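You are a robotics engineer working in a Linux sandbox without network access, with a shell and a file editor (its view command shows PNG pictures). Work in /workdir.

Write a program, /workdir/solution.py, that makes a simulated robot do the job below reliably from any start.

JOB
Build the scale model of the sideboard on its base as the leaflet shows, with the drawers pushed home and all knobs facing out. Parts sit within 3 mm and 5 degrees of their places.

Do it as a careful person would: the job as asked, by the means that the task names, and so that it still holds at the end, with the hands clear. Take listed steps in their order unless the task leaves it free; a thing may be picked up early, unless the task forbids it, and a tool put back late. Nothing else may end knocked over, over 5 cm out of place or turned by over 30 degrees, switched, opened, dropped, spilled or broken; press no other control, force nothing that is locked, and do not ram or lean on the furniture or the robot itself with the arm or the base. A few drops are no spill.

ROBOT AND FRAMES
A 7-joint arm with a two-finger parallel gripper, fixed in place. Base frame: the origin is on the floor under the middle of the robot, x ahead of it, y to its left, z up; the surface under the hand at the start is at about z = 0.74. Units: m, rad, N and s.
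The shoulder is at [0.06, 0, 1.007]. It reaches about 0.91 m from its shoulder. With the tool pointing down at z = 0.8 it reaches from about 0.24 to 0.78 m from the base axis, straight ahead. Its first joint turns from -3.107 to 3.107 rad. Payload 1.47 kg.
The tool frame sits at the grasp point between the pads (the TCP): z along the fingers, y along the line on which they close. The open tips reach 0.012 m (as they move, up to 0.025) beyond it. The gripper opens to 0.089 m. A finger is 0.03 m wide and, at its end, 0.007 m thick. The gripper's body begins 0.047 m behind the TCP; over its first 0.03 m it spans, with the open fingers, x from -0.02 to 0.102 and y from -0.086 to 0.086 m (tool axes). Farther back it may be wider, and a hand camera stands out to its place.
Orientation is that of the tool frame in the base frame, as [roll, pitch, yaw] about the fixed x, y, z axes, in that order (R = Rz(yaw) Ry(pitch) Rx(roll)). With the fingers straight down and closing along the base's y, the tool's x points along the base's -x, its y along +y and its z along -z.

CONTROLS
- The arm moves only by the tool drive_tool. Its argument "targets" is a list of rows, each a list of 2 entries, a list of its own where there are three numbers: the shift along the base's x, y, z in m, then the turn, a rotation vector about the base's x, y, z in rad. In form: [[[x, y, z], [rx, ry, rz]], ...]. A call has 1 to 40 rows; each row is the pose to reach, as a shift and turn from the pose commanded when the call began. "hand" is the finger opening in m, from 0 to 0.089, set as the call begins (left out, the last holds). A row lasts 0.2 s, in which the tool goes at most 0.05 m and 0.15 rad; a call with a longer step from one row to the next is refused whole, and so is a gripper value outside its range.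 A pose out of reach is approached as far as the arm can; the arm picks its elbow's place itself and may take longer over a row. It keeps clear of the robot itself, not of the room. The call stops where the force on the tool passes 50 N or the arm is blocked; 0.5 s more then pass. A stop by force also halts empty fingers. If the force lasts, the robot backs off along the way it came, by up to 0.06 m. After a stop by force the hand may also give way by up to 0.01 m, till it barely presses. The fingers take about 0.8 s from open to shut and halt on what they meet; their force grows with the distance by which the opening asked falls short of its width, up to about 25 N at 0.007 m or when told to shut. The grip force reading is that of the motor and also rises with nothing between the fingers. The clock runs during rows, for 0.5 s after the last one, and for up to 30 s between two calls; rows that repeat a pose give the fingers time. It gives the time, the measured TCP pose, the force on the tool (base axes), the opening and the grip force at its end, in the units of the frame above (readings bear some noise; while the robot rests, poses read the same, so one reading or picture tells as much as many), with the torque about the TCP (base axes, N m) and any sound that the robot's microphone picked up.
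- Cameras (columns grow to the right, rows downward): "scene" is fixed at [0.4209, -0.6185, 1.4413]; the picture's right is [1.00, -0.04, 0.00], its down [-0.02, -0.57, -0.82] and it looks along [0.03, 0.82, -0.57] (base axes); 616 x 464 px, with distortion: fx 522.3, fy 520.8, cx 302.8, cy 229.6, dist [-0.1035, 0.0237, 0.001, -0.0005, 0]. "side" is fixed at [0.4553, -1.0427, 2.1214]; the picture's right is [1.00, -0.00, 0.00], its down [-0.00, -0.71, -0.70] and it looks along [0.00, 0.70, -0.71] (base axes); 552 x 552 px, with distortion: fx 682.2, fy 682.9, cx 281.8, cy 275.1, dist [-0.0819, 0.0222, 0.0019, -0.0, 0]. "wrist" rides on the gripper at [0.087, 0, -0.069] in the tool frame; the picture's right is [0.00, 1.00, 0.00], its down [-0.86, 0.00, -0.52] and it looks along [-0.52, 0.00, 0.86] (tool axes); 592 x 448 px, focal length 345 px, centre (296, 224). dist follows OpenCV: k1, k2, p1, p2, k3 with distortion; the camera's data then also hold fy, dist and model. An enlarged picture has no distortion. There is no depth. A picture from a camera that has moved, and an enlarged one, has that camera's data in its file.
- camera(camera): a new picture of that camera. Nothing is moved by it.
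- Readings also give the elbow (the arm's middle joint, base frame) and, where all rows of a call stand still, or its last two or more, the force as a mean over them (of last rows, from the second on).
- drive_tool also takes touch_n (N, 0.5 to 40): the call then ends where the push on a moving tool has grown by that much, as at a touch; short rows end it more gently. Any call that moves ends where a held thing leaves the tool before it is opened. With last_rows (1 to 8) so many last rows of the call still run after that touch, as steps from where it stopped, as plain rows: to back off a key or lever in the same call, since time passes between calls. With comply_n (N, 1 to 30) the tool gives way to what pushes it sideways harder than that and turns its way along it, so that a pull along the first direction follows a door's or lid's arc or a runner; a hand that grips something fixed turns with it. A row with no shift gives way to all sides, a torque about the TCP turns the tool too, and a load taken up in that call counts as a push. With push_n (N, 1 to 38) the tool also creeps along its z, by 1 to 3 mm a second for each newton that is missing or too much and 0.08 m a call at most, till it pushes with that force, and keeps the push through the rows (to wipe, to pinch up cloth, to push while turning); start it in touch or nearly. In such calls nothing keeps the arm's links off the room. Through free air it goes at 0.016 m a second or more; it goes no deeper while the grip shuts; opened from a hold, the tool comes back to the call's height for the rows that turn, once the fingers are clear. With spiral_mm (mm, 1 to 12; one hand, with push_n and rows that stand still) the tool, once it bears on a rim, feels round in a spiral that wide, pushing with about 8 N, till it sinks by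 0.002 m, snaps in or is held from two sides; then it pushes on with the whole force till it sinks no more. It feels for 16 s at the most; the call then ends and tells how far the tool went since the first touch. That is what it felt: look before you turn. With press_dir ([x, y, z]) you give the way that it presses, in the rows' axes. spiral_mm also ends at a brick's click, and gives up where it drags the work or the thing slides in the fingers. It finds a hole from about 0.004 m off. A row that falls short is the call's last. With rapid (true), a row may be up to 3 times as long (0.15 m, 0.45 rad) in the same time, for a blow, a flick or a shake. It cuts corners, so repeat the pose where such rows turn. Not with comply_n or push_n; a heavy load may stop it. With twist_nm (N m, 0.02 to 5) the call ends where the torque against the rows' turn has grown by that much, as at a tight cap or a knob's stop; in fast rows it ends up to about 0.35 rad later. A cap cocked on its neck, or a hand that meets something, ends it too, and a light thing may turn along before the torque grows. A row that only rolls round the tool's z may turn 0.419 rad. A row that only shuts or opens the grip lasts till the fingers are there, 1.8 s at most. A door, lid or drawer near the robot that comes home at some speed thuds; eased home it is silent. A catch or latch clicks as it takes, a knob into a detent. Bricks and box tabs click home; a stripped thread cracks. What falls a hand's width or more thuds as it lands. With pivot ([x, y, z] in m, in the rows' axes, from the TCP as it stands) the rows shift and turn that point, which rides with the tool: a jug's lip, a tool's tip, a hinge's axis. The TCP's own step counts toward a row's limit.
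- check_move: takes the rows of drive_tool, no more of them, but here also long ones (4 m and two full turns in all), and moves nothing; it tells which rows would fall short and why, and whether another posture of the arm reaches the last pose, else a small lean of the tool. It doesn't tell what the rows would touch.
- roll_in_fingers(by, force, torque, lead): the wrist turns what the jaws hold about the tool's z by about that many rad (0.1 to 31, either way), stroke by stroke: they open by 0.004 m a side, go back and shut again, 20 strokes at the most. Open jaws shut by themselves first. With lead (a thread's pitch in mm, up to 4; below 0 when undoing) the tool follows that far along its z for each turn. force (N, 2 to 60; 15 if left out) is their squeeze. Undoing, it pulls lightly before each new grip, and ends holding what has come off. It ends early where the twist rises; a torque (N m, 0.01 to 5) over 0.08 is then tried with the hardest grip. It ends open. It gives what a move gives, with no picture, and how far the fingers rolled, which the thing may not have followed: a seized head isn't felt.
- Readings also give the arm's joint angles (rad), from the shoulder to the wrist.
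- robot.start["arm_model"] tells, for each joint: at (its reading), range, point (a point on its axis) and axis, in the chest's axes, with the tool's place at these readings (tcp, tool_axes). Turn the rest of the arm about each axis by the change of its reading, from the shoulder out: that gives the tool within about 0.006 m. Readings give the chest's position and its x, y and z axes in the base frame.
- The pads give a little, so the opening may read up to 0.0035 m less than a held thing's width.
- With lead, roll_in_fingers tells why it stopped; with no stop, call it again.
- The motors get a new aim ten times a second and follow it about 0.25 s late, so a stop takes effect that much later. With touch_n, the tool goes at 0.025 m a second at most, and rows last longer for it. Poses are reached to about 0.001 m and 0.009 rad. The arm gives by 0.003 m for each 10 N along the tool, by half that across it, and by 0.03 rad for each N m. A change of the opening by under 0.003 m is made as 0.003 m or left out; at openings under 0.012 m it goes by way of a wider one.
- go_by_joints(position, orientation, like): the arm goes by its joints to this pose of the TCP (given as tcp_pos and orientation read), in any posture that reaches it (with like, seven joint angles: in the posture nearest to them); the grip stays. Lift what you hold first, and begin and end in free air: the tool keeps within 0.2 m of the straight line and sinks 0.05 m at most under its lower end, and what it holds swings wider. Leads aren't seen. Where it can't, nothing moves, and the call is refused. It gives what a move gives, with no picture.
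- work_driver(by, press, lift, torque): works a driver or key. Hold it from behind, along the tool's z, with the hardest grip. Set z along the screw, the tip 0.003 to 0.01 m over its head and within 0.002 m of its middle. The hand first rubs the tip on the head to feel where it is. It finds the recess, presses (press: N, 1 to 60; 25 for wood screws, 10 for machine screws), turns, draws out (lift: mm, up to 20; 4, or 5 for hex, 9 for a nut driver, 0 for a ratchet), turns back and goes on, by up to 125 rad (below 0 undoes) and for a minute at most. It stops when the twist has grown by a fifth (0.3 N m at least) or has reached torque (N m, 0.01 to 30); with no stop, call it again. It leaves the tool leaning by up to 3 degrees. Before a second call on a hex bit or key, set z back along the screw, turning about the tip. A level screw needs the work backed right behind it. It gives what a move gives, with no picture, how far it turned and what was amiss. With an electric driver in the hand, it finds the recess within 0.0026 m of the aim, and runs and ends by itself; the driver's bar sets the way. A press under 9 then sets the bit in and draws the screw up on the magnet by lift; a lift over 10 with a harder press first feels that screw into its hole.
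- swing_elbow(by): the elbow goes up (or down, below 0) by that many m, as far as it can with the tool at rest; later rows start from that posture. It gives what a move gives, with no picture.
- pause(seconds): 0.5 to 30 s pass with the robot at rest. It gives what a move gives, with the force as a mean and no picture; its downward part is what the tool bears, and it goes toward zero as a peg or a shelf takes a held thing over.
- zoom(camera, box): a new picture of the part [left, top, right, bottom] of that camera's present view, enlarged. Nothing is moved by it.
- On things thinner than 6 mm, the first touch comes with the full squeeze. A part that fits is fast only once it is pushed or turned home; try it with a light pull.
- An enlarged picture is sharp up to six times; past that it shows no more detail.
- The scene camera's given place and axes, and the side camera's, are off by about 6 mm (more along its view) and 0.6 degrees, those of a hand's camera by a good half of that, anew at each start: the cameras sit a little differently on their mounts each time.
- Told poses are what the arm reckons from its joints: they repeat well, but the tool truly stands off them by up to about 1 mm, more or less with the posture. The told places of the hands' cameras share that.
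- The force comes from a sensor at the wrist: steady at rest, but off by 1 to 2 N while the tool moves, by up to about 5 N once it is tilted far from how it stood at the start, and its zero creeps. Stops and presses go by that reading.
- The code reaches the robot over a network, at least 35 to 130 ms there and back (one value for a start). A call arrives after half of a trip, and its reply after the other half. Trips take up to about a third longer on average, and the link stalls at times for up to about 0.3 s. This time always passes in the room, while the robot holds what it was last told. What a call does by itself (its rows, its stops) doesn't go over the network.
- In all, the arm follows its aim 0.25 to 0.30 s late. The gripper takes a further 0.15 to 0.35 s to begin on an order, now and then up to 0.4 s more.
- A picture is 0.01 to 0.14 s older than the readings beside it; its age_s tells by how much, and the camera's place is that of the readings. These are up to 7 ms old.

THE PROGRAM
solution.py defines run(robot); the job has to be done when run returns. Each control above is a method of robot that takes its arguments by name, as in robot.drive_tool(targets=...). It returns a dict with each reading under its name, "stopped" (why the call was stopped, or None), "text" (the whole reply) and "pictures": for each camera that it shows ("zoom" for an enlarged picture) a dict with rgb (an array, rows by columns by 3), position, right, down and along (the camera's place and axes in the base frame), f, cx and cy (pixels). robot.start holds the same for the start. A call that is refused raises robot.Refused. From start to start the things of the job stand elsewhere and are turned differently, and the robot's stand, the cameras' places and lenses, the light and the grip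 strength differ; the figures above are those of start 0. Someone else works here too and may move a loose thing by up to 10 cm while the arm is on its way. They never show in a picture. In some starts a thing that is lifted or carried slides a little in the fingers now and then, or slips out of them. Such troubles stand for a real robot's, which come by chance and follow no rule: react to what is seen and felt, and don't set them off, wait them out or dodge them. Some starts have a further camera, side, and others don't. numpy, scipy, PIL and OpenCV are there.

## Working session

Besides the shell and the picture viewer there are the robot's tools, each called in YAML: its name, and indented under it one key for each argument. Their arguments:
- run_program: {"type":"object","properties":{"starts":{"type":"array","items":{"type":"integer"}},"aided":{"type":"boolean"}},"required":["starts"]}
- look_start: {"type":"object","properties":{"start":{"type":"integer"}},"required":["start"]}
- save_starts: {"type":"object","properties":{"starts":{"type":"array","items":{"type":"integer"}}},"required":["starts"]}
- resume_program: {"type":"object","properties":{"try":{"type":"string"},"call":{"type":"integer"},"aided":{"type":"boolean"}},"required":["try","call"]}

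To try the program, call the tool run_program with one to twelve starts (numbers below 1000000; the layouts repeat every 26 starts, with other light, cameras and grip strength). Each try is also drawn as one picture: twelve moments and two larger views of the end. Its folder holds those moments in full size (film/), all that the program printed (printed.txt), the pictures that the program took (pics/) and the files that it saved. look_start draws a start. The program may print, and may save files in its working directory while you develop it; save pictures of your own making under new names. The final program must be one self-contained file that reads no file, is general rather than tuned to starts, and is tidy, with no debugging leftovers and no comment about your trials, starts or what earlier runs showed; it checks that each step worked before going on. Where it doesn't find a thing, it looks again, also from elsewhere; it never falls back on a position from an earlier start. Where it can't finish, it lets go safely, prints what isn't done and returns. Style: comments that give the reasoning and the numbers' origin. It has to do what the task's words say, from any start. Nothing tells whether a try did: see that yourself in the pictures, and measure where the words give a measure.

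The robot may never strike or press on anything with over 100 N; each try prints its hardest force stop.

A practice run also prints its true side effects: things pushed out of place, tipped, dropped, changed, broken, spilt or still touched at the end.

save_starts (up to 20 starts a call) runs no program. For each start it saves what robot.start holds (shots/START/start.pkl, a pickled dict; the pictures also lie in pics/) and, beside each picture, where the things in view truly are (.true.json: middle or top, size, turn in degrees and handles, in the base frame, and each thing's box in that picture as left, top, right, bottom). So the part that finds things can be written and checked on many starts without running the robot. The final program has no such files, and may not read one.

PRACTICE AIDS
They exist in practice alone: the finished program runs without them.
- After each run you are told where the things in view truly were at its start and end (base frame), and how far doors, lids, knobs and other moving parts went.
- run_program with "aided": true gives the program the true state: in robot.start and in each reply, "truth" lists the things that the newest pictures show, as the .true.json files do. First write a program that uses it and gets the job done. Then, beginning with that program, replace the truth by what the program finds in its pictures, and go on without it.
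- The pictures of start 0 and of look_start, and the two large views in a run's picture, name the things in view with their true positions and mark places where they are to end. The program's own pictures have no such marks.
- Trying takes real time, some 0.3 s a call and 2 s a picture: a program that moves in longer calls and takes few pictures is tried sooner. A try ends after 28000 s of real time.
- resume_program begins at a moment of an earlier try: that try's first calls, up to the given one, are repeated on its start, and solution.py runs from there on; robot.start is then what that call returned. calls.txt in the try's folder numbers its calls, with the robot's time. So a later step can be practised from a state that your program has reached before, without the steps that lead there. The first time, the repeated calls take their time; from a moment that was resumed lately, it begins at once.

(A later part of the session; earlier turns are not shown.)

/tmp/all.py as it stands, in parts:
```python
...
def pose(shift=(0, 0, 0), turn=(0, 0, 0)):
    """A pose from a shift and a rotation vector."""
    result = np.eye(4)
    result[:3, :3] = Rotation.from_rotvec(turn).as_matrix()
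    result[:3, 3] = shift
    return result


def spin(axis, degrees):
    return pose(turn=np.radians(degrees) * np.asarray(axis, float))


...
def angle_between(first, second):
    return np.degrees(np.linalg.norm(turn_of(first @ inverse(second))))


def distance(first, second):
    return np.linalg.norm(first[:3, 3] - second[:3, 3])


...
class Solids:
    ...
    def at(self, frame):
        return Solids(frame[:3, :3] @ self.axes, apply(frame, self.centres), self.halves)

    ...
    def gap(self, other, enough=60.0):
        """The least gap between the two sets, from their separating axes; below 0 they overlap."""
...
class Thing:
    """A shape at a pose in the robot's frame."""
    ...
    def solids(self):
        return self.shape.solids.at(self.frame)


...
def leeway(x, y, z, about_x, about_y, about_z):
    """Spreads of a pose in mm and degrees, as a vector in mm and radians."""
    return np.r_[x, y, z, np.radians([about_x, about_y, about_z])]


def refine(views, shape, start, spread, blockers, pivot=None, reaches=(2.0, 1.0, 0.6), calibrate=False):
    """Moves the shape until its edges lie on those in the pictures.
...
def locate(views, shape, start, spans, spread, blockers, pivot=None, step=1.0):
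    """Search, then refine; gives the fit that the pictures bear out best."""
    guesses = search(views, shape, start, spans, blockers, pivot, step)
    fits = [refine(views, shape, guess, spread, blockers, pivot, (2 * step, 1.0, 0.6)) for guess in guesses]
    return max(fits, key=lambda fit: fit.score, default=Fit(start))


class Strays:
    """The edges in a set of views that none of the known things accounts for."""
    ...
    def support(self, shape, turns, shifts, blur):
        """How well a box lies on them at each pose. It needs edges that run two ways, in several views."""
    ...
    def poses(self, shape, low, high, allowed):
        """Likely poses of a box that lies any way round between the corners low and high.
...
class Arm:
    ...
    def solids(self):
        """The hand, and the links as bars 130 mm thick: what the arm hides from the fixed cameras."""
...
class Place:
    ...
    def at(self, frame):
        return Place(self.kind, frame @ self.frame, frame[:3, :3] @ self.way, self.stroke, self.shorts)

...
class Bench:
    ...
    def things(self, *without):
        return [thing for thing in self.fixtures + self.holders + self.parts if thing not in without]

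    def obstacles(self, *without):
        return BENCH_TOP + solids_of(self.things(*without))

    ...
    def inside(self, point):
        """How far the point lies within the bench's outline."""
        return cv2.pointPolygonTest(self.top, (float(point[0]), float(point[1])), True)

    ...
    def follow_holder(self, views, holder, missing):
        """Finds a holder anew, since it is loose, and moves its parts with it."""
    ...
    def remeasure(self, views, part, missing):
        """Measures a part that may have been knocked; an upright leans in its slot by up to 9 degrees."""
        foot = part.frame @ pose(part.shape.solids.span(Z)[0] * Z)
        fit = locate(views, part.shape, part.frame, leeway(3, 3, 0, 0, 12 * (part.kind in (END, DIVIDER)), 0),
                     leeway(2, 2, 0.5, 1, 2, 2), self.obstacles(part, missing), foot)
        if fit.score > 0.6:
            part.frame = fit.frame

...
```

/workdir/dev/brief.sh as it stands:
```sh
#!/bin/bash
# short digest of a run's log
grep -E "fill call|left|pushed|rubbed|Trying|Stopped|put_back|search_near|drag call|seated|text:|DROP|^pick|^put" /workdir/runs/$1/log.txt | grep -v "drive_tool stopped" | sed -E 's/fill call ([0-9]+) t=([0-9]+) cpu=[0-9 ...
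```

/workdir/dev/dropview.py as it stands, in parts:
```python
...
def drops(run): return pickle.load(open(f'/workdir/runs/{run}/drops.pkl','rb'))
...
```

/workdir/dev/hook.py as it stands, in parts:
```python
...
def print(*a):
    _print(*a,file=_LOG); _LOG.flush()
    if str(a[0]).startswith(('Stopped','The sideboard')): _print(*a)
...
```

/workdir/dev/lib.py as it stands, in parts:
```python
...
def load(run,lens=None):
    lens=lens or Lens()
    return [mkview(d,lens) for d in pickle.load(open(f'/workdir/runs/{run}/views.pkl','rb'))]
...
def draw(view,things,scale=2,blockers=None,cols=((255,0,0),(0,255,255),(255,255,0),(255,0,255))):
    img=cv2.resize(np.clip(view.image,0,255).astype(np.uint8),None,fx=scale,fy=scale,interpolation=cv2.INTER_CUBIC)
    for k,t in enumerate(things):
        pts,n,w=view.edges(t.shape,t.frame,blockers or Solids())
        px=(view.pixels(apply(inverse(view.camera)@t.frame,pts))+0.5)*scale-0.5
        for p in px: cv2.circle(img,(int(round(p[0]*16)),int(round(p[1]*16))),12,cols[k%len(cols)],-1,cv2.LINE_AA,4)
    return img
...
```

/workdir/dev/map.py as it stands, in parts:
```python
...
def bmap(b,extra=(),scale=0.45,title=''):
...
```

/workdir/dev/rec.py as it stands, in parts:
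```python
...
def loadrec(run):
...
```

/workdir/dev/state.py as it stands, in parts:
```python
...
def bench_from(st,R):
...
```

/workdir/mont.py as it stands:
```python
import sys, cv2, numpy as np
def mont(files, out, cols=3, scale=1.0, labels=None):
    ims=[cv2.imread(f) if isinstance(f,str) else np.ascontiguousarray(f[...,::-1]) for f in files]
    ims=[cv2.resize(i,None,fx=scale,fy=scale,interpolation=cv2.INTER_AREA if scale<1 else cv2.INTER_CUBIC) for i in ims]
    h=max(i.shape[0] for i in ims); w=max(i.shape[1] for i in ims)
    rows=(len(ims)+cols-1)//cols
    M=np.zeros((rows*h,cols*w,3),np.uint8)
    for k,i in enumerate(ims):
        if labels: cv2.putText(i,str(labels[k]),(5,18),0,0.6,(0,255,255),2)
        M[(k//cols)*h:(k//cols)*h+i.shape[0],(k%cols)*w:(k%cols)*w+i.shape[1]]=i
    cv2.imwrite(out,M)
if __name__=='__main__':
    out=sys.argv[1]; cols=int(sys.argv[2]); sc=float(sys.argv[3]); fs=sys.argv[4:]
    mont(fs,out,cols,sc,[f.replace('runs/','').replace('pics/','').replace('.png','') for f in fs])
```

View /workdir/v/a.png

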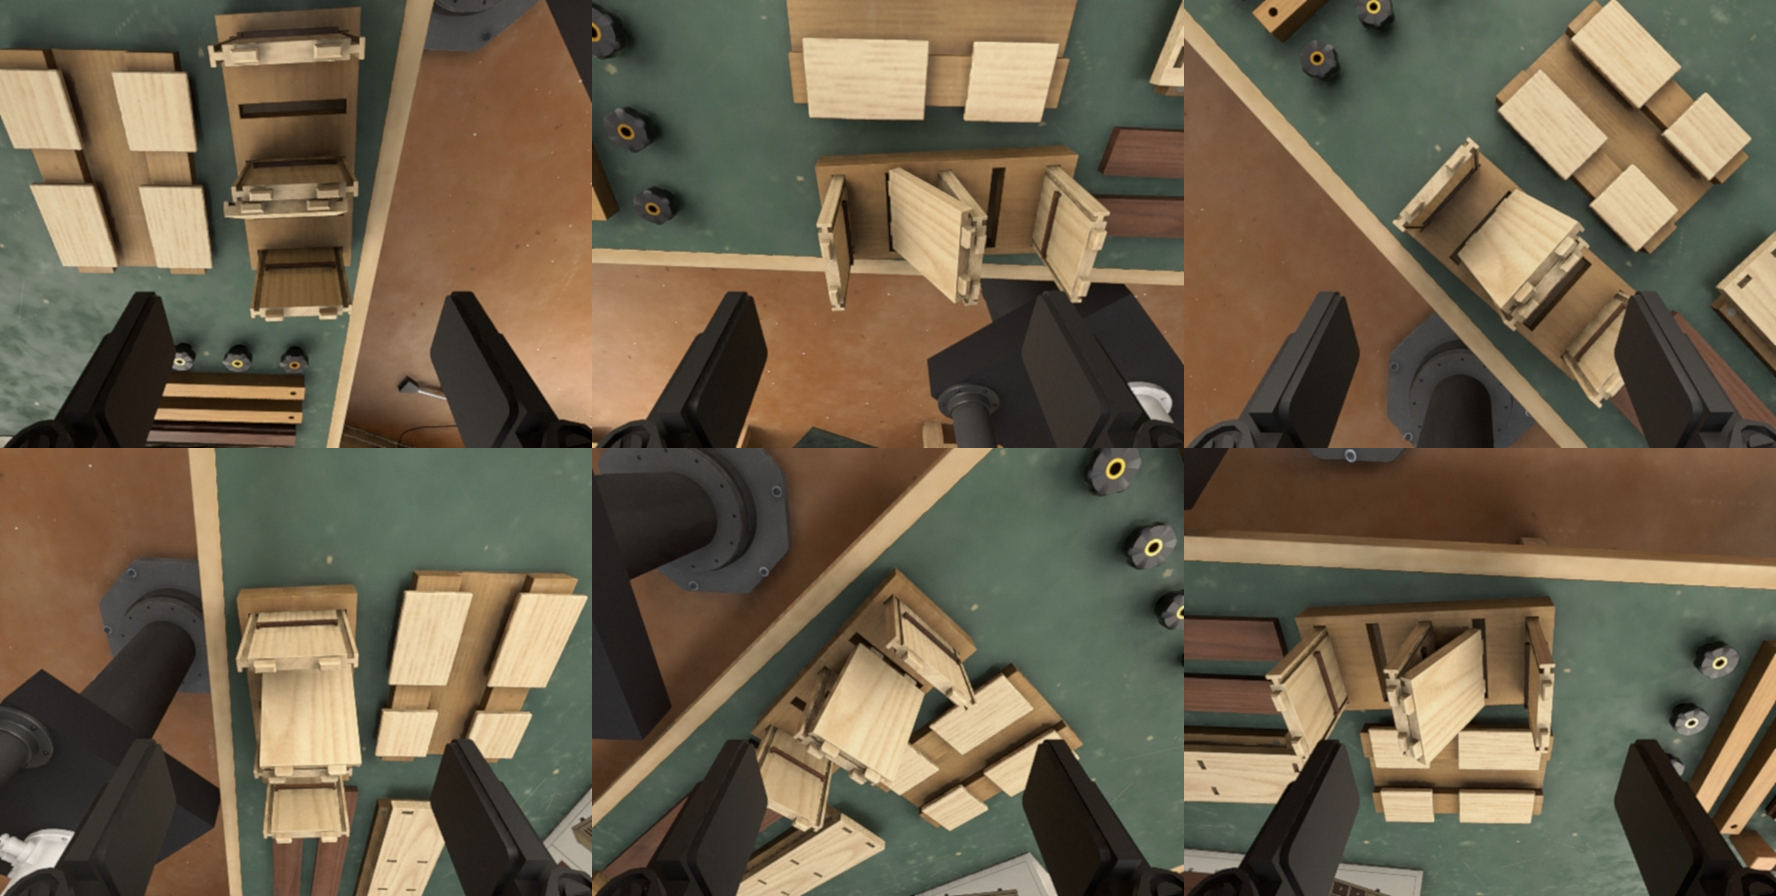

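```bash
cd /workdir; cat dev/lib.py | head -60; cat dev/dropview.py | head -20; cat > /tmp/t1.py <<'EOF'
from dev.state import *
from dev.dropview import drops
run='025_start9'
V,rec,R=loadrec(run); D=drops(run); d=D[0]
b=bench_from(d['state'],R); part=b.parts[d['part']]
views=[V[i] for i in d['views']]
middle=d['last'][:3,3]
print(middle)
for holder in b.holders:
    if np.linalg.norm(holder.frame[:3, 3] - middle) < 200:
        f=holder.frame; b.follow_holder(views, holder, part); print(holder.kind.name, distance(f,holder.frame))
for other in b.parts:
    if other is not part and not other.seated and np.linalg.norm(other.frame[:3, 3] - middle) < 100:
        f=other.frame; b.remeasure(views, other, part); print(other.kind.name,other.frame[:3,3].round(1),distance(f,other.frame),angle_between(f,other.frame))
body, solid, strays = part.kind.body, b.obstacles(part, *b.holders), Strays(views, middle, b.things(part))
def allowed(frame):
    return b.inside(frame[:3, 3]) > 0 and body.solids.at(frame).gap(solid, 0.0) > -6
for span in (70,150):
    gs=strays.poses(body, middle - (span, span, 45), middle + (span, span, 75), allowed)[:8]
    for g in gs:
        fit=refine(views,body,g,leeway(4,4,4,6,6,6),b.obstacles(part),reaches=(5,2,1))
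        print(g[:3,3].round(), fit.frame[:3,3].round(), round(fit.score,2), round(fit.shown), body.solids.at(fit.frame).gap(solid))
EOF
OMP_NUM_THREADS=1 PYTHONPATH=. python3 /tmp/t1.py
```

```text
import sys,pickle,json,time,glob,os
sys.path.insert(0,'/workdir')
import numpy as np, cv2
from mont import mont
SRC=['a_geom','b_vision','c_arm']+[os.path.basename(f)[:-3] for f in sorted(glob.glob('/workdir/src/[d-z]_*.py'))]
exec(compile('\n\n'.join(open(f'/workdir/src/{n}.py').read() for n in SRC),'/tmp/all.py','exec'))
open('/tmp/all.py','w').write('\n\n'.join(open(f'/workdir/src/{n}.py').read() for n in SRC))
def mkview(d,lens,opening=89.):
    t=d['told']
    return View(dict(rgb=d['rgb'],f=d['f'],cx=d['c'][0],cy=d['c'][1],right=t[:3,0],down=t[:3,1],along=t[:3,2],position=t[:3,3]/1000),lens,d.get('opening',opening))
def load(run,lens=None):
    lens=lens or Lens()
    return [mkview(d,lens) for d in pickle.load(open(f'/workdir/runs/{run}/views.pkl','rb'))]
def truth(s):
    f=glob.glob(f'/workdir/shots/{s}/pics/*side.true.json')
    out={}
    for g in glob.glob(f'/workdir/shots/{s}/pics/*.true.json'):
        t=json.load(open(g))
        if len(t)>len(out): out=t
    return out
def draw(view,things,scale=2,blockers=None,cols=((255,0,0),(0,255,255),(255,255,0),(255,0,255))):
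    img=cv2.resize(np.clip(view.image,0,255).astype(np.uint8),None,fx=scale,fy=scale,interpolation=cv2.INTER_CUBIC)
    for k,t in enumerate(things):
        pts,n,w=view.edges(t.shape,t.frame,blockers or Solids())
        px=(view.pixels(apply(inverse(view.camera)@t.frame,pts))+0.5)*scale-0.5
        for p in px: cv2.circle(img,(int(round(p[0]*16)),int(round(p[1]*16))),12,cols[k%len(cols)],-1,cv2.LINE_AA,4)
    return img
def ps(F):
    e=Rotation.from_matrix(F[:3,:3]).as_euler('xyz',degrees=True)
    return '(%.1f %.1f %.1f | %.1f %.1f %.1f)'%(*F[:3,3],*e)
from dev.rec import *
def drops(run): return pickle.load(open(f'/workdir/runs/{run}/drops.pkl','rb'))
if __name__=='__main__':
    ims=[]
    for run in sys.argv[2:]:
        V,rec,R=loadrec(run)
        for k,d in enumerate(drops(run)):
            name=d['state']['parts'][d['part']][0]
            if any(w in name for w in sys.argv[1].split(',')):
                im=V[d['views'][4]].image.astype(np.uint8)
                h,w=im.shape[:2]; im=cv2.resize(im[h//8:h*7//8,w//8:w*7//8],(320,240),interpolation=cv2.INTER_AREA)
                cv2.putText(im,f"{run[-2:]}.{k} {name} h{d['h']:.0f} k{d['k']:.1f}",(3,14),0,0.45,(255,255,0),1,cv2.LINE_AA)
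                ims.append(im)
    mont(ims,'v/a.png',4,1.0)Traceback (most recent call last):
  File "/tmp/t1.py", line 1, in <module>
    from dev.state import *
  File "/workdir/dev/state.py", line 1, in <module>
    from dev.rec import *
  File "/workdir/dev/rec.py", line 1, in <module>
    from dev.lib import *
  File "/workdir/dev/lib.py", line 3, in <module>
    import numpy as np, cv2
ModuleNotFoundError: No module named 'cv2'
```

```bash
cd /workdir; echo $PYTHONPATH; cat > dev/py <<'EOF'
#!/bin/bash
export OMP_NUM_THREADS=1 OPENBLAS_NUM_THREADS=1 PYTHONPATH=$PYTHONPATH:/workdir
cd /workdir; exec python3 "$@"
EOF
chmod +x dev/py; dev/py /tmp/t1.py
```

```text
[ 35.95162492 490.98691477 785.        ]
tray 0.3519405450014434
rack of uprights 0.4392912067455389
divider [  1.6 518.4 799.8] 0.029049675993775795 0.2150317155215164
divider [ 72.6 460.  800.1] 0.0 2.6093388867204996e-16
[ 93. 614. 749.] [ 96. 613. 745.] 0.38 392 -5.078866560851068
[ -2. 490. 740.] [ -0. 489. 737.] 0.67 193 -10.14707180404718
[ 11. 476. 743.] [ 14. 474. 740.] 0.63 90 -10.537637724332072
[ 62. 475. 811.] [ 61. 475. 811.] 0.27 572 -5.304626631684294
[  8. 451. 747.] [  9. 452. 743.] 0.54 203 -9.930917183492376
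[ 24. 470. 759.] [ 22. 469. 758.] 0.22 271 -4.539072395506438
[ 38. 539. 748.] [ 41. 538. 745.] 0.33 255 -2.152388097445481
[-17. 477. 745.] [-15. 475. 740.] 0.53 254 -9.858299313561176
[ 93. 614. 748.] [ 96. 613. 744.] 0.43 369 -7.99362418258832
[105. 617. 746.] [108. 618. 741.] 0.64 211 -7.750078438833569
[ 21. 466. 746.] [ 22. 466. 743.] 0.63 116 -10.141322795820507
[ 11. 477. 744.] [ 12. 477. 741.] 0.65 110 -10.403924934153125
[-45. 532. 745.] [-43. 531. 740.] 0.22 257 -10.579748878190891
[ 96. 624. 767.] [ 99. 623. 766.] 0.24 635 -7.071165385105651
[ -3. 484. 746.] [ -1. 482. 739.] 0.63 217 -10.261585934536107
[177. 570. 785.] [178. 571. 785.] 0.25 601 -3.6799314732906083
```

```bash
cd /workdir; cat >> /tmp/t1.py <<'EOF'
gs=strays.poses(body, middle - (70, 70, 45), middle + (70, 70, 75), allowed)
g=gs[3]
print(ps(g), ps(part.frame))
foot=part.frame@pose((0,0,-45))
best=locate(views,body,part.frame@pose((0,0,-35))@spin(Y,30)@pose((0,0,45)),leeway(10,10,4,0,10,5),leeway(4,4,4,6,6,6),b.obstacles(part),part.frame@pose((0,0,-35)),step=2.0)
print(ps(best.frame),best.score,best.shown)
fit=refine(views,part.shape,best.frame,leeway(4,4,4,6,6,6),b.obstacles(part),reaches=(6,3,2,1,0.6)); print(ps(fit.frame),fit.score,fit.shown)
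fit2=refine(views,part.shape,best.frame@spin(Z,180),leeway(4,4,4,6,6,6),b.obstacles(part),reaches=(6,3,2,1,0.6)); print(ps(fit2.frame),fit2.score,fit2.shown)
from scipy.spatial.transform import Rotation as Ro
for F in [best.frame]+gs[:8]:
    print(ps(F),strays.support(body,Ro.from_matrix(F[None,:3,:3]),F[None,:3,3],0.6))
ims=[draw(views[k],[Thing(body,g),Thing(body,best.frame)],2,b.obstacles(part))[150:750,250:950] for k in (3,4,6)]
mont(ims,'v/a.png',3,0.9)
EOF
dev/py /tmp/t1.py | tail -13
```

```text
(62.1 475.1 810.9 | 84.5 -18.3 142.7) (35.6 490.6 800.0 | -0.0 -2.9 -39.4)
(60.9 477.7 807.1 | 0.1 31.4 -39.3) 0.8693288546527922 498.2988631140439
(60.9 477.7 807.1 | 0.0 31.3 -39.4) 0.7953549982886069 970.0705241800315
(60.9 477.6 808.4 | 0.1 -31.4 140.7) 0.46231842552938185 1725.4224286351646
(60.9 477.7 807.1 | 0.1 31.4 -39.3) [669.50792546]
(92.6 613.8 749.1 | -79.2 87.0 -35.7) [1000.79198242]
(-2.1 489.8 740.3 | -16.2 89.8 29.3) [822.43722473]
(11.3 476.3 743.2 | 87.0 -85.0 -40.9) [818.40962793]
(62.1 475.1 810.9 | 84.5 -18.3 142.7) [605.14865208]
(7.9 451.2 746.5 | 170.4 -85.5 -125.3) [590.12732611]
(23.5 469.8 758.5 | -29.6 -78.8 74.5) [573.31484392]
(38.0 538.9 747.8 | 12.4 82.0 58.0) [566.8018645]
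(-17.2 476.7 744.6 | -158.6 -86.6 -157.0) [550.08889299]
```

View /workdir/v/a.png

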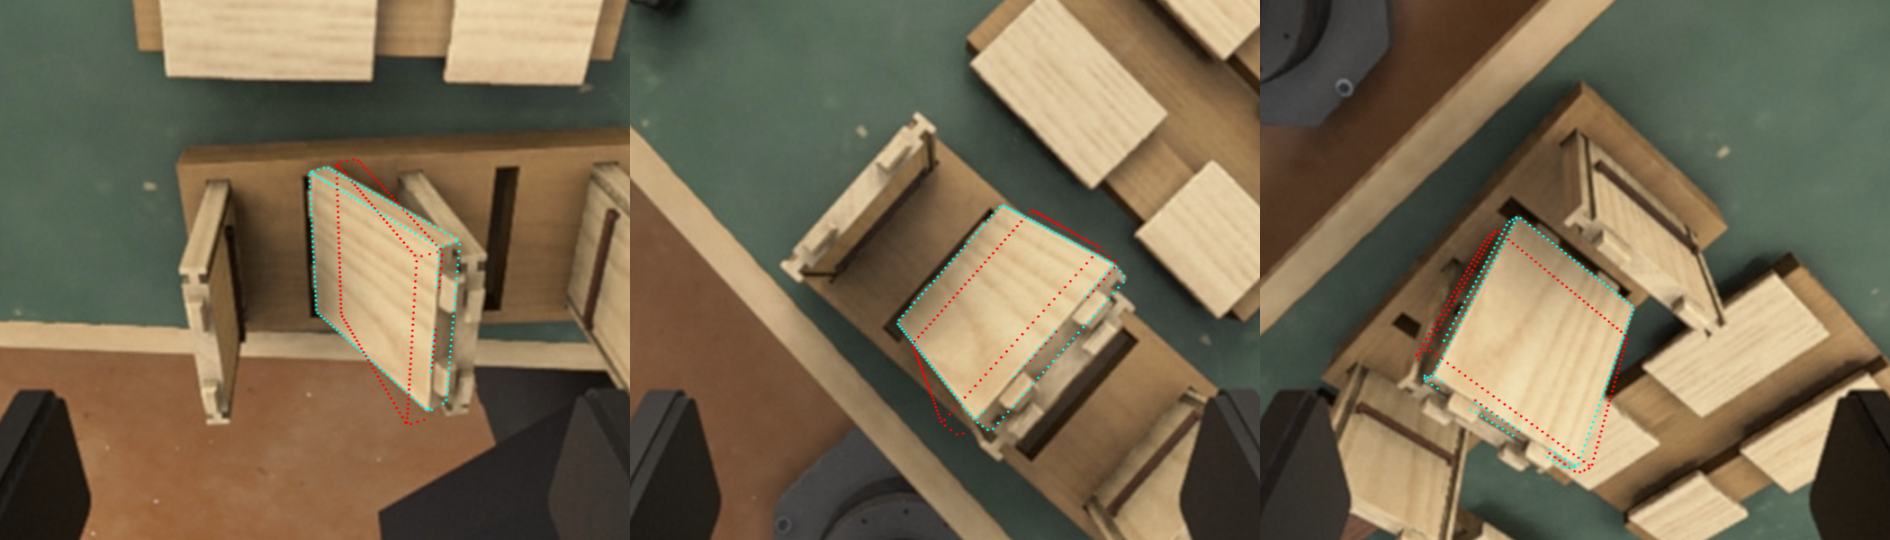

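```bash
cd /workdir; for s in 10 11 12; do echo "== $s"; dev/brief.sh 025_start$s 1500 backboard; done
```

```text
== 10
[325] wide backboard:;pick@329 tilt 0 cost 0.00 w 4 d 16;DROP wide backboard 7 32; call 335 t=585 text: heard: thud;TRY: dropped.; found@142 True 612.1 323.7 778.6 ;pick@357 tilt 0 cost 0.00 w 4 d 16;DROP wide backboard 5 32; call 363 t=658 text: heard: thud;TRY: dropped.; found@153 True 588.9 157.4 805.2 ;pick@385 tilt 149 cost 2.40 w 4 d 16;put; left -0.5;pick@404 tilt 180 cost 0.00 w 4 d 16;put; left 0.5;seat 0.2 0.93/58 proud 0.3
[424] wide backboard:;TRY: no wide backboard can be taken so that it goes in its place.; found@180 True 612.1 323.7 778.6 ;TRY: no wide backboard can be taken so that it goes in its place.; found@190 True 612.3 323.9 778.6 
[461] narrow backboard:;pick@463 tilt 2 cost 0.00 w 4 d 16;DROP narrow backboard 5 32; call 469 t=915 text: heard: thud;TRY: dropped.; found@201 True 627.4 184.3 768.0 ;pick@490 tilt 90 cost 3.00 w 68 d 3;TRY: the part slipped out of the fingers.; found@212 True 627.8 183.4 767.9 ;pick@514 tilt 90 cost 3.40 w 68 d 3;TRY: the part slipped out of the fingers.; found@223 True 627.4 183.2 768.1 ;pick@538 tilt 90 cost 3.00 w 68 d 3;put; left 0.0 short 5;pick@559 tilt 90 cost 6.00 w 68 d 3;TRY: the part slipped out of the fingers.; found@241 True 764.6 -121.7 742.2 ;pick@585 tilt 90 cost 6.00 w 68 d 3;TRY: the fingers did not close on the narrow backboard.
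[592] narrow backboard:;pick@594 tilt 0 cost 0.00 w 4 d 16;DROP narrow backboard 2 32;TRY: dropped.; found@253 True 546.2 115.0 792.9 ;pick@621 tilt 178 cost 0.00 w 4 d 16;put; left 88.6 push [ 0. 0.4 -0.2]; left 0.4;seat 0.4 0.97/53 proud 0.5
[644] wide backboard:;drag@646 wide backboard at (204.2 77.1 6.3 | 103.6 26.7 95.9) by [ 85. -85. 0.];TRY: the wide backboard is not where it was.; found@275 True 617.1 323.0 771.0 ;drag@674 wide backboard at (209.3 81.2 -1.1 | 96.3 36.9 86.7) by [ 64. -64. 0.];TRY: the wide backboard is not where it was.; found@287 True 604.5 306.0 742.8 ;TRY: no wide backboard can be taken so that it goes in its place.; found@297 True 604.4 305.9 742.4 ;TRY: no wide backboard can be taken so that it goes in its place.; found@307 True 604.4 305.9 742.5 ;Stopped: no wide backboard can be taken so that it goes in its place. Not in place: wide backboard, narrow backboard, drawer, drawer, drawer, door, door, top plank, top plank.;
== 11
[294] wide backboard:;pick@297 tilt 0 cost 0.00 w 4 d 16;DROP wide backboard 6 32; call 303 t=482 text: heard: thud;TRY: dropped.; found@134 True 622.3 -176.3 775.2 ;pick@324 tilt 0 cost 0.00 w 4 d 16;DROP wide backboard 6 32;TRY: dropped.; found@145 True 516.8 -382.9 760.9 ;TRY: no wide backboard can be taken so that it goes in its place.; found@155 True 516.8 -382.8 760.9 ;TRY: no wide backboard can be taken so that it goes in its place.; found@165 True 516.8 -382.8 760.9 
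[387] wide backboard:;TRY: no wide backboard can be taken so that it goes in its place.; found@175 True 622.2 -175.8 775.8 ;TRY: no wide backboard can be taken so that it goes in its place.; found@185 True 622.2 -176.3 775.1 
[425] narrow backboard:;pick@427 tilt 0 cost 0.00 w 4 d 16;DROP narrow backboard 7 32;TRY: dropped.; found@196 False 409.1 -384.1 792.6 ; found@219 True 512.6 -364.5 768.6 ;pick@502 tilt 0 cost 0.00 w 4 d 16;DROP narrow backboard 7 32; call 508 t=1033 text: heard: thud;TRY: dropped.; found@230 False 371.5 -379.0 792.7 ; found@253 False 371.4 -379.1 792.8 ; found@276 True 516.5 333.3 745.4 ;TRY: the narrow backboard is not where it was.; found@287 True 360.2 344.2 742.7 ;TRY: no narrow backboard can be taken so that it goes in its place.; found@297 True 360.9 344.7 742.7 ;TRY: no narrow backboard can be taken so that it goes in its place.; found@307 True 516.5 333.4 745.5 
[678] narrow backboard:;TRY: the narrow backboard is not where it was.; found@318 False 516.5 333.3 745.6 ; found@341 False 516.5 333.3 745.5 ; found@364 True 516.3 333.3 745.1 ;TRY: the narrow backboard is not where it was.; found@375 False 516.3 333.3 745.1 ; found@398 True 360.0 344.3 742.2 ;TRY: no narrow backboard can be taken so that it goes in its place.; found@408 True 360.9 344.6 743.0 ;TRY: no narrow backboard can be taken so that it goes in its place.; found@418 True 516.5 333.2 745.1 
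[896] wide backboard:;TRY: no wide backboard can be taken so that it goes in its place.; found@428 True 621.7 -175.7 775.7 ;TRY: no wide backboard can be taken so that it goes in its place.; found@438 True 621.7 -175.8 775.7 ;Stopped: no wide backboard can be taken so that it goes in its place. Not in place: wide backboard, wide backboard, narrow backboard, narrow backboard, drawer, drawer, drawer, door, door, top plank, top plank.;
== 12
[285] wide backboard:;pick@287 tilt 1 cost 0.00 w 4 d 16;DROP wide backboard 7 20;TRY: dropped.; found@131 False 737.3 161.8 792.9 ; found@154 True 678.5 55.0 746.6 ;pick@362 tilt 0 cost 0.40 w 4 d 16;DROP wide backboard 5 20; call 368 t=648 text: heard: thud;TRY: dropped.; call 383 t=670 text: out of reach, approached as far as the arm can: row 6 (row 6: the arm is stretched; short by 0.004 m and 0.052 rad); call 384 t=672 text: out of reach, approached as far as the arm can: row 2 (row 2: the arm is stretched; short by 0.034 m and 0.0 rad); found@165 True 764.1 312.4 747.9 ;TRY: no wide backboard can be taken so that it goes in its place.; found@175 True 764.2 312.6 747.9 ;TRY: no wide backboard can be taken so that it goes in its place.; found@185 True 764.0 312.7 747.8 
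[432] wide backboard:;TRY: no wide backboard can be taken so that it goes in its place.; found@195 True 678.6 54.2 747.4 ;TRY: no wide backboard can be taken so that it goes in its place.; found@205 True 678.8 53.9 748.2 
[470] narrow backboard:;pick@473 tilt 0 cost 0.00 w 4 d 16;DROP narrow backboard 3 19;TRY: dropped.; found@216 True 786.2 4.8 763.6 ;pick@500 tilt 0 cost 0.00 w 4 d 16;DROP narrow backboard 5 18; call 506 t=1045 text: heard: thud;TRY: dropped.; found@227 True 736.7 250.6 763.0 ;TRY: no narrow backboard can be taken so that it goes in its place.; found@237 True 736.7 250.7 762.7 ;TRY: no narrow backboard can be taken so that it goes in its place.; found@247 True 736.7 250.7 762.7 
[566] narrow backboard:;TRY: no narrow backboard can be taken so that it goes in its place.; found@257 True 786.2 4.8 763.5 ;TRY: no narrow backboard can be taken so that it goes in its place.; found@267 True 786.3 4.8 763.5 
[608] wide backboard:;TRY: no wide backboard can be taken so that it goes in its place.; found@277 True 678.7 54.5 748.3 ;TRY: no wide backboard can be taken so that it goes in its place.; found@287 True 678.8 53.7 749.2 ;Stopped: no wide backboard can be taken so that it goes in its place. Not in place: wide backboard, wide backboard, narrow backboard, narrow backboard, drawer, drawer, drawer, door, door, top plank, top plank.;
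```

```bash
cd /workdir; ls runs | tr '\n' ' '; echo; for f in runs/*/log.txt; do grep -H -A3 "left the tool" $f | grep -E "left the tool|find_again" | cut -c1-260; done | grep -v "025_start10\|02[0-2]_" | head -50
```

```text
002_start0 003_start0 004_start0 005_start0 006_start0 007_start0 007_start1 007_start10 007_start11 007_start2 007_start3 007_start4 007_start5 007_start6 007_start7 007_start8 007_start9 008_start0 009_start0 010_start0 011_start0 011_start3 012_start1 012_start2 012_start3 012_start4 012_start5 012_start6 013_start2 013_start4 014_start26 014_start28 014_start29 014_start31 015_start31 016_start31 017_start10 017_start7 017_start8 017_start9 019_start26 020_start26 021_start26 022_start26 023_start27 024_start28 024_start29 025_start10 025_start11 025_start12 025_start9 
runs/012_start2/log.txt:      call 340 t=592 drive_tool stopped: stopped in row 4: the held thing left the tool; the commanded pose is now the measured one F=[0.4, -0.4, 1.1] w=0.0
runs/012_start2/log.txt:Trouble: the arm stopped on its way: stopped in row 4: the held thing left the tool; the commanded pose is now the measured one
runs/012_start2/log.txt-find_again call 342 t=594 cpu=73: drawer at (771.0 -31.5 760.7 | 0.0 -0.3 -100.0)
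runs/012_start3/log.txt:      call 268 t=495 drive_tool stopped: stopped in row 8: the held thing left the tool; the commanded pose is now the measured one F=[0.4, 0.4, 0.1] w=0.0
runs/012_start3/log.txt:Trouble: the arm stopped on its way: stopped in row 8: the held thing left the tool; the commanded pose is now the measured one
runs/012_start3/log.txt-find_again call 270 t=496 cpu=63: drawer at (436.6 -565.0 760.8 | 0.2 0.2 72.8)
runs/012_start4/log.txt:      call 266 t=486 drive_tool stopped: stopped in row 3: the held thing left the tool; the commanded pose is now the measured one F=[-0.2, -0.3, -0.4] w=0.0
runs/012_start4/log.txt-find_again call 268 t=488 cpu=58: narrow backboard at (698.0 7.5 792.6 | 0.0 0.1 -41.5)
runs/013_start2/log.txt:      call 394 t=599 drive_tool stopped: stopped in row 5: the held thing left the tool; the commanded pose is now the measured one F=[1.0, -0.3, 0.3] w=0.0
runs/013_start2/log.txt:Trouble: the arm stopped on its way: stopped in row 5: the held thing left the tool; the commanded pose is now the measured one
runs/013_start2/log.txt-find_again call 396 t=601 cpu=95: drawer at (763.9 184.3 760.7 | 0.1 -0.3 -164.3)
runs/013_start2/log.txt:      call 453 t=695 drive_tool stopped: stopped in row 5: the held thing left the tool; the commanded pose is now the measured one F=[0.9, 0.3, 0.0] w=0.0
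runs/013_start2/log.txt:Trouble: the arm stopped on its way: stopped in row 5: the held thing left the tool; the commanded pose is now the measured one
runs/013_start2/log.txt-find_again call 455 t=697 cpu=103: drawer at (59.2 612.3 760.7 | 0.2 0.0 -45.1)
runs/013_start2/log.txt:      call 580 t=882 drive_tool stopped: stopped in row 9: the held thing left the tool; the commanded pose is now the measured one F=[0.9, 0.4, 0.4] w=0.0
runs/013_start2/log.txt:Trouble: the arm stopped on its way: stopped in row 9: the held thing left the tool; the commanded pose is now the measured one
runs/013_start2/log.txt-find_again call 582 t=883 cpu=124: top plank at (341.3 217.9 745.8 | 0.0 -0.1 147.1)
runs/014_start28/log.txt:      call 94 t=209 drive_tool stopped: stopped in row 3: the held thing left the tool; the commanded pose is now the measured one F=[-0.4, -0.1, -0.1] w=0.0
runs/014_start31/log.txt:      call 115 t=250 drive_tool stopped: stopped in row 4: the held thing left the tool; the commanded pose is now the measured one F=[0.0, 0.2, 0.2] w=0.0
runs/016_start31/log.txt:      call 80 t=199 drive_tool stopped: stopped in row 1: the held thing left the tool; the commanded pose is now the measured one F=[0.0, 0.0, 1.2] w=84.3
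runs/016_start31/log.txt-find_again call 89 t=206 cpu=60: wide backboard at (621.3 -89.0 741.7 | 65.7 -74.2 -74.4)
runs/016_start31/log.txt:      call 104 t=230 drive_tool stopped: stopped in row 1: the held thing left the tool; the commanded pose is now the measured one F=[-0.6, 0.2, 1.9] w=75.9
runs/016_start31/log.txt-find_again call 112 t=236 cpu=61: wide backboard at (618.6 -88.5 741.5 | 72.6 64.0 64.5)
runs/017_start10/log.txt:      call 309 t=492 drive_tool stopped: stopped in row 5: the held thing left the tool; the commanded pose is now the measured one F=[0.4, 0.3, -0.1] w=0.0
runs/017_start10/log.txt-find_again call 311 t=494 cpu=84: narrow backboard at (581.8 132.0 793.2 | 0.3 -0.3 124.4) spot [582. 132. 951.]
runs/025_start9/log.txt:      call 83 t=165 drive_tool stopped: stopped in row 4: the held thing left the tool; the commanded pose is now the measured one F=[-0.6, 0.3, -0.3] w=0.0
runs/025_start9/log.txt-find_again call 85 t=167 cpu=41: end at (35.3 490.7 800.0 | -1.0 -2.6 -39.4) spot [ 36. 491. 929.]
```

```bash
cd /workdir; cat dev/map.py; cat dev/t_plan3.py; cat dev/t_map3.py; ls runs/025_start12; cat dev/exp.py
```

```text
from dev.state import *
def bmap(b,extra=(),scale=0.45,title=''):
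    W,H=int(1500*scale),int(1100*scale); im=np.zeros((H,W,3),np.uint8); inv=inverse(b.base.frame)
    def px(p):
        q=apply(inv,np.c_[np.atleast_2d(p)[:,:2],np.zeros(len(np.atleast_2d(p)))]); return np.c_[(q[:,0]+750)*scale,(400-q[:,1])*scale].astype(np.int32)
    for p in px(b.green): cv2.circle(im,p.tolist(),2,(0,90,0),-1)
    for ts,col in ((b.things(),(200,200,200)),(extra,(255,80,80))):
        for t in ts:
            for c in t.solids().corners(): cv2.polylines(im,[cv2.convexHull(px(c))],True,col,1)
    sh=px(b.arm.joints.shoulder)[0].tolist()
    for r in (10,300,725): cv2.circle(im,sh,int(r*scale),(255,255,0),1)
    cv2.putText(im,title,(3,14),0,0.5,(255,255,0),1)
    return im,px
if __name__=='__main__':
    ims=[]
    for run in sys.argv[1:]:
        R=pickle.load(open(f'runs/{run}/rec.pkl','rb')); b=bench_from(R['states'][0],R)
        im,px=bmap(b,title=run)
        for s in itertools.islice(b.bare_spots(65),8): cv2.circle(im,px(s)[0].tolist(),int(65*0.45),(0,255,255),1)
        ims.append(im)
    mont(ims,'v/a.png',3,0.85)
# synthetic flat / toppled poses round the holder
from dev.t_plan2 import *
def case(job):
    run,name,seed=job; rng=np.random.default_rng(seed); kind=globals()[name]
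    R=pickle.load(open(f'runs/{run}/rec.pkl','rb')); b=bench_from(R['states'][0],R); pl=Planner(b.arm.joints,b)
    skip=rng.integers(2)
    for place in [p for st in STEPS for p in st]:
        if place.kind is kind:
            if skip==0: break
            skip=0
        p=[p for p in b.parts if p.kind is place.kind and not p.seated][-1]; p.frame,p.seated=place.at(b.base.frame).frame,True
    part=[p for p in b.parts if p.kind is kind and not p.seated][-1]; home=part.frame[:3,3].copy(); holder=b.holder_of(part)
    for _ in range(3000):
        if kind in (END,DIVIDER): rest=spin(Y,rng.choice([-90,90]))
        elif kind is DRAWER: rest=[spin(X,90),spin(X,-90),spin(X,180),spin(Y,90),spin(Y,-90)][rng.integers(5)]
        elif 'shelf' in kind.name: rest=np.eye(4)
        else: rest=spin(X,rng.choice([-90,90]))
        if kind is DOOR and rest[2,1]>0: rest=spin(X,-5.6)@rest
        f=pose(np.r_[home[:2]+rng.normal(0,70,2),0])@spin(Z,rng.uniform(0,360))@resting(kind.shape,rest)
        if holder and holder.solids().gap(Solids(np.eye(3),f[:3,3],(0,0,50)))<-8: f=shifted(f,(holder.solids().span(Z)[1]-TABLE+0.05)*Z)
        if kind.shape.solids.at(f).gap(solids_of(b.things(part)))>0 and b.inside(f[:3,3])>10: break
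    else: return 'no pose',None
    part.frame=f; 
    if DRY: return b,part
    head=f"{run[-2:]} {name} {seed} z{f[2,3]:.0f} r{b.arm.joints.polar(f)[1]:.0f}: "
    out=chain(b,part)
    if out.startswith('NONE'):
        step=next(st for st in STEPS if any(p.kind is kind for p in st)); n=0
        for place in step:
            if any(p.seated and distance(p.frame,place.at(b.base.frame).frame)<1 for p in b.parts): continue
            c=[p for p in b.parts if p.kind is place.kind and not p.seated and p is not part]
            if c: c[0].frame,c[0].seated=place.at(b.base.frame).frame,True; n+=1
        if n: out='later: '+chain(b,part)
    return head+out,0
DRY=False
RUNS=['017_start7','017_start8','017_start9','017_start10','012_start1','012_start2','012_start3','012_start4','012_start5','012_start6']
def txt(job): return case(job)[0]
if __name__=='__main__':
    n=int(sys.argv[1])
    J=[(RUNS[s%10],name,s) for name in sys.argv[2:] for s in range(n)]
    with mp.Pool(2) as p:
        for o in p.imap(txt,J,1): print(o,flush=True)
import dev.t_plan3 as T
from dev.t_plan3 import *
from dev.map import bmap
T.DRY=True; ims=[]
for a in sys.argv[1:]:
    name,s=a.split(':'); b,part=T.case((RUNS[int(s)%10],name,int(s)))
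    im=bmap(b,[part],0.6)[0]; im=im[100:450,:600] if 'shelf' in part.kind.name or part.kind in (END,DIVIDER) else im[100:450,300:]
    im=im.copy(); cv2.putText(im,a,(3,14),0,0.5,(255,255,0),1); ims.append(im)
mont(ims,'v/a.png',3,0.9)
calls.txt
drops.pkl
film
film.png
log.txt
pics
printed.txt
rec.pkl
solution.py
def lay_flat(arm,bench,b,kind,k=0):
    part=[p for p in bench.parts if p.kind is kind][k]
    spot=apply(bench.base.frame,(440,-175,0) if kind is WIDE_BOARD else (-170,120,0))*(1,1,0)
    obs=bench.obstacles(part)
    g=min(kind.grasps[:40],key=lambda g:g.cost+b.planner.effort(part.frame@g.tool,(g.width,g.opening),obs))
    far=Place(kind,pose((0,0,0)),-Z,10)
    b.come_over(Move(part,g,far,None)); b.pick(part,g,far)
    goals=[pose(spot+(TABLE+1)*Z)@pose(turn=turn_of(bench.base.frame))@spin(Z,yaw)@pose((0,-40,0))@spin(X,-25)@pose((0,0,45.5))@t for yaw in (0,90,180,270) for t in (np.eye(4),spin(Z,180))]
    if (g.tool[2,3]<0): goals=[f@spin(X,180) for f in goals]
    goal=min(goals,key=lambda f:b.planner.effort(f@g.tool,(4,60),obs.grown(0))+abs(arm.joints.polar(f@g.tool)[3])/300+100*(hand(60).at(shifted(f@g.tool,30*Z)).gap(obs)<25))
    _print(_ps(goal),arm.joints.polar(goal@g.tool).round(),hand(60).at(shifted(goal@g.tool,30*Z)).gap(obs),part.shape.solids.at(shifted(goal,30*Z)).gap(obs),part.shape.solids.at(arm.aim@b.held).gap(obs))
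    arm.travel(shifted(goal@g.tool,30*Z),obs,part.shape.solids.at(b.held)); arm.go(goal@g.tool,10); arm.grip(60); arm.go(shifted(arm.aim,60*Z)); b.part=None
    part.frame=pose(spot+TABLE*Z)
    bench.find_again(part,spot); _print('flat',_ps(part.frame))
    return part
def _run(robot):
    arm = Arm(robot); bench = Bench(arm); arm.unfold(); bench.survey(); b = Builder(arm, bench)
    _STATES.append(_state(bench))
    def report(w,op): _print(w,'z %.1f F %s w %.1f g %.0f'%(arm.at[2,3]-TABLE-tip_reach(op),arm.force[2].round(1),arm.opening,_CALLS[-1][3].get('grip_force',0)))
    def shot(part): bench.watch(part.solids().corners(),5)
    def raw(path,**o):
        try: arm.follow(path,**o)
        except Trouble as t: _print('LEFT',end=' ')
    for kind,axis,width,op,trials in ((WIDE_BOARD,2,89,89,((0,0,12),(0.8,0,12),(-1.5,0,12),(0,30,12),(0.8,30,12),(0,45,12),(0.8,45,12),(-0.8,45,20),(0,-45,8))),(DOOR,2,89,89,((0,0,12),(0.8,0,12),(0,30,12),(0,45,12),(-0.8,45,12)))):
        part=lay_flat(arm,bench,b,kind)
        def tool_for(pitch):
            t=min((pose(part.frame[:3,3])@spin(Z,heading(part.frame[:3,axis])+a)@spin(X,180) for a in (90,-90)),key=lambda t:abs(arm.joints.polar(t)[3]))@spin(Y,pitch)
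            low=apply(t,[(x,0,tip_reach(op)) for x in (-15,15)]); low=low[low[:,2]<low[:,2].min()+0.1].mean(0)
            return shifted(t,np.r_[part.frame[:2,3],TABLE]-low)
        for dy,pitch,push in trials:
            t=tool_for(pitch)
            if b.planner.effort(shifted(t,8*Z),(89,),bench.obstacles(part))==np.inf: pitch=-pitch; t=tool_for(pitch)
            if b.planner.effort(shifted(t,8*Z),(89,),bench.obstacles(part))==np.inf: _print('skip',pitch); continue
            s=Drag(part,t,0); s.opening=op
            try: b.come_over(s)
            except Trouble: bench.find_again(part,part.frame[:3,3]); s=Drag(part,tool_for(pitch),0); s.opening=op; b.come_over(s)
            tool=part.frame@s.tool@pose((0,dy,0))
            arm.go(shifted(tool,12*Z))
            arm.feel(shifted(tool,-6*Z),3.0); z0=(arm.at-tool)[2,3]
            raw([arm.aim]*6,push_n=push,press_dir=[0,0,-1]); arm.aim=arm.at; z1=(arm.at-tool)[2,3]; w1=arm.opening
            raw([arm.aim]*6,hand=0.077,push_n=push,press_dir=[0,0,-1]); arm.aim=arm.at
            _print((dy,pitch,push),'z %.1f %.1f %.1f w %.1f %.1f'%(z0,z1,(arm.at-tool)[2,3],w1,arm.opening),end=' ')
            if arm.opening>width-2:
                raw(arm.line(shifted(arm.aim,20*Z),4)); _print('lifted %.1f'%arm.opening,end=''); shot(part); arm.feel(shifted(arm.aim,-20*Z),3)
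            _print()
            raw([arm.aim],hand=0.089); raw(arm.line(shifted(arm.aim,30*Z),10))
```

```bash
cd /workdir; cat > dev/mapdrop.py <<'EOF'
from dev.map import *
from dev.dropview import drops
ims=[]
for a in sys.argv[1:]:
    run,k=a.split(':'); R=pickle.load(open(f'runs/{run}/rec.pkl','rb')); d=drops(run)[int(k)]; b=bench_from(d['state'],R)
    loose=[p for p in b.parts if not p.seated and abs(p.frame[2,2])<0.95]
    im,px=bmap(b,loose,0.6,a); ims.append(im[:520])
mont(ims,'v/a.png',2,1.0)
EOF
dev/py -m dev.mapdrop 025_start10:-1 025_start11:3 025_start12:-1 025_start9:0
```

```text
(no output)
```

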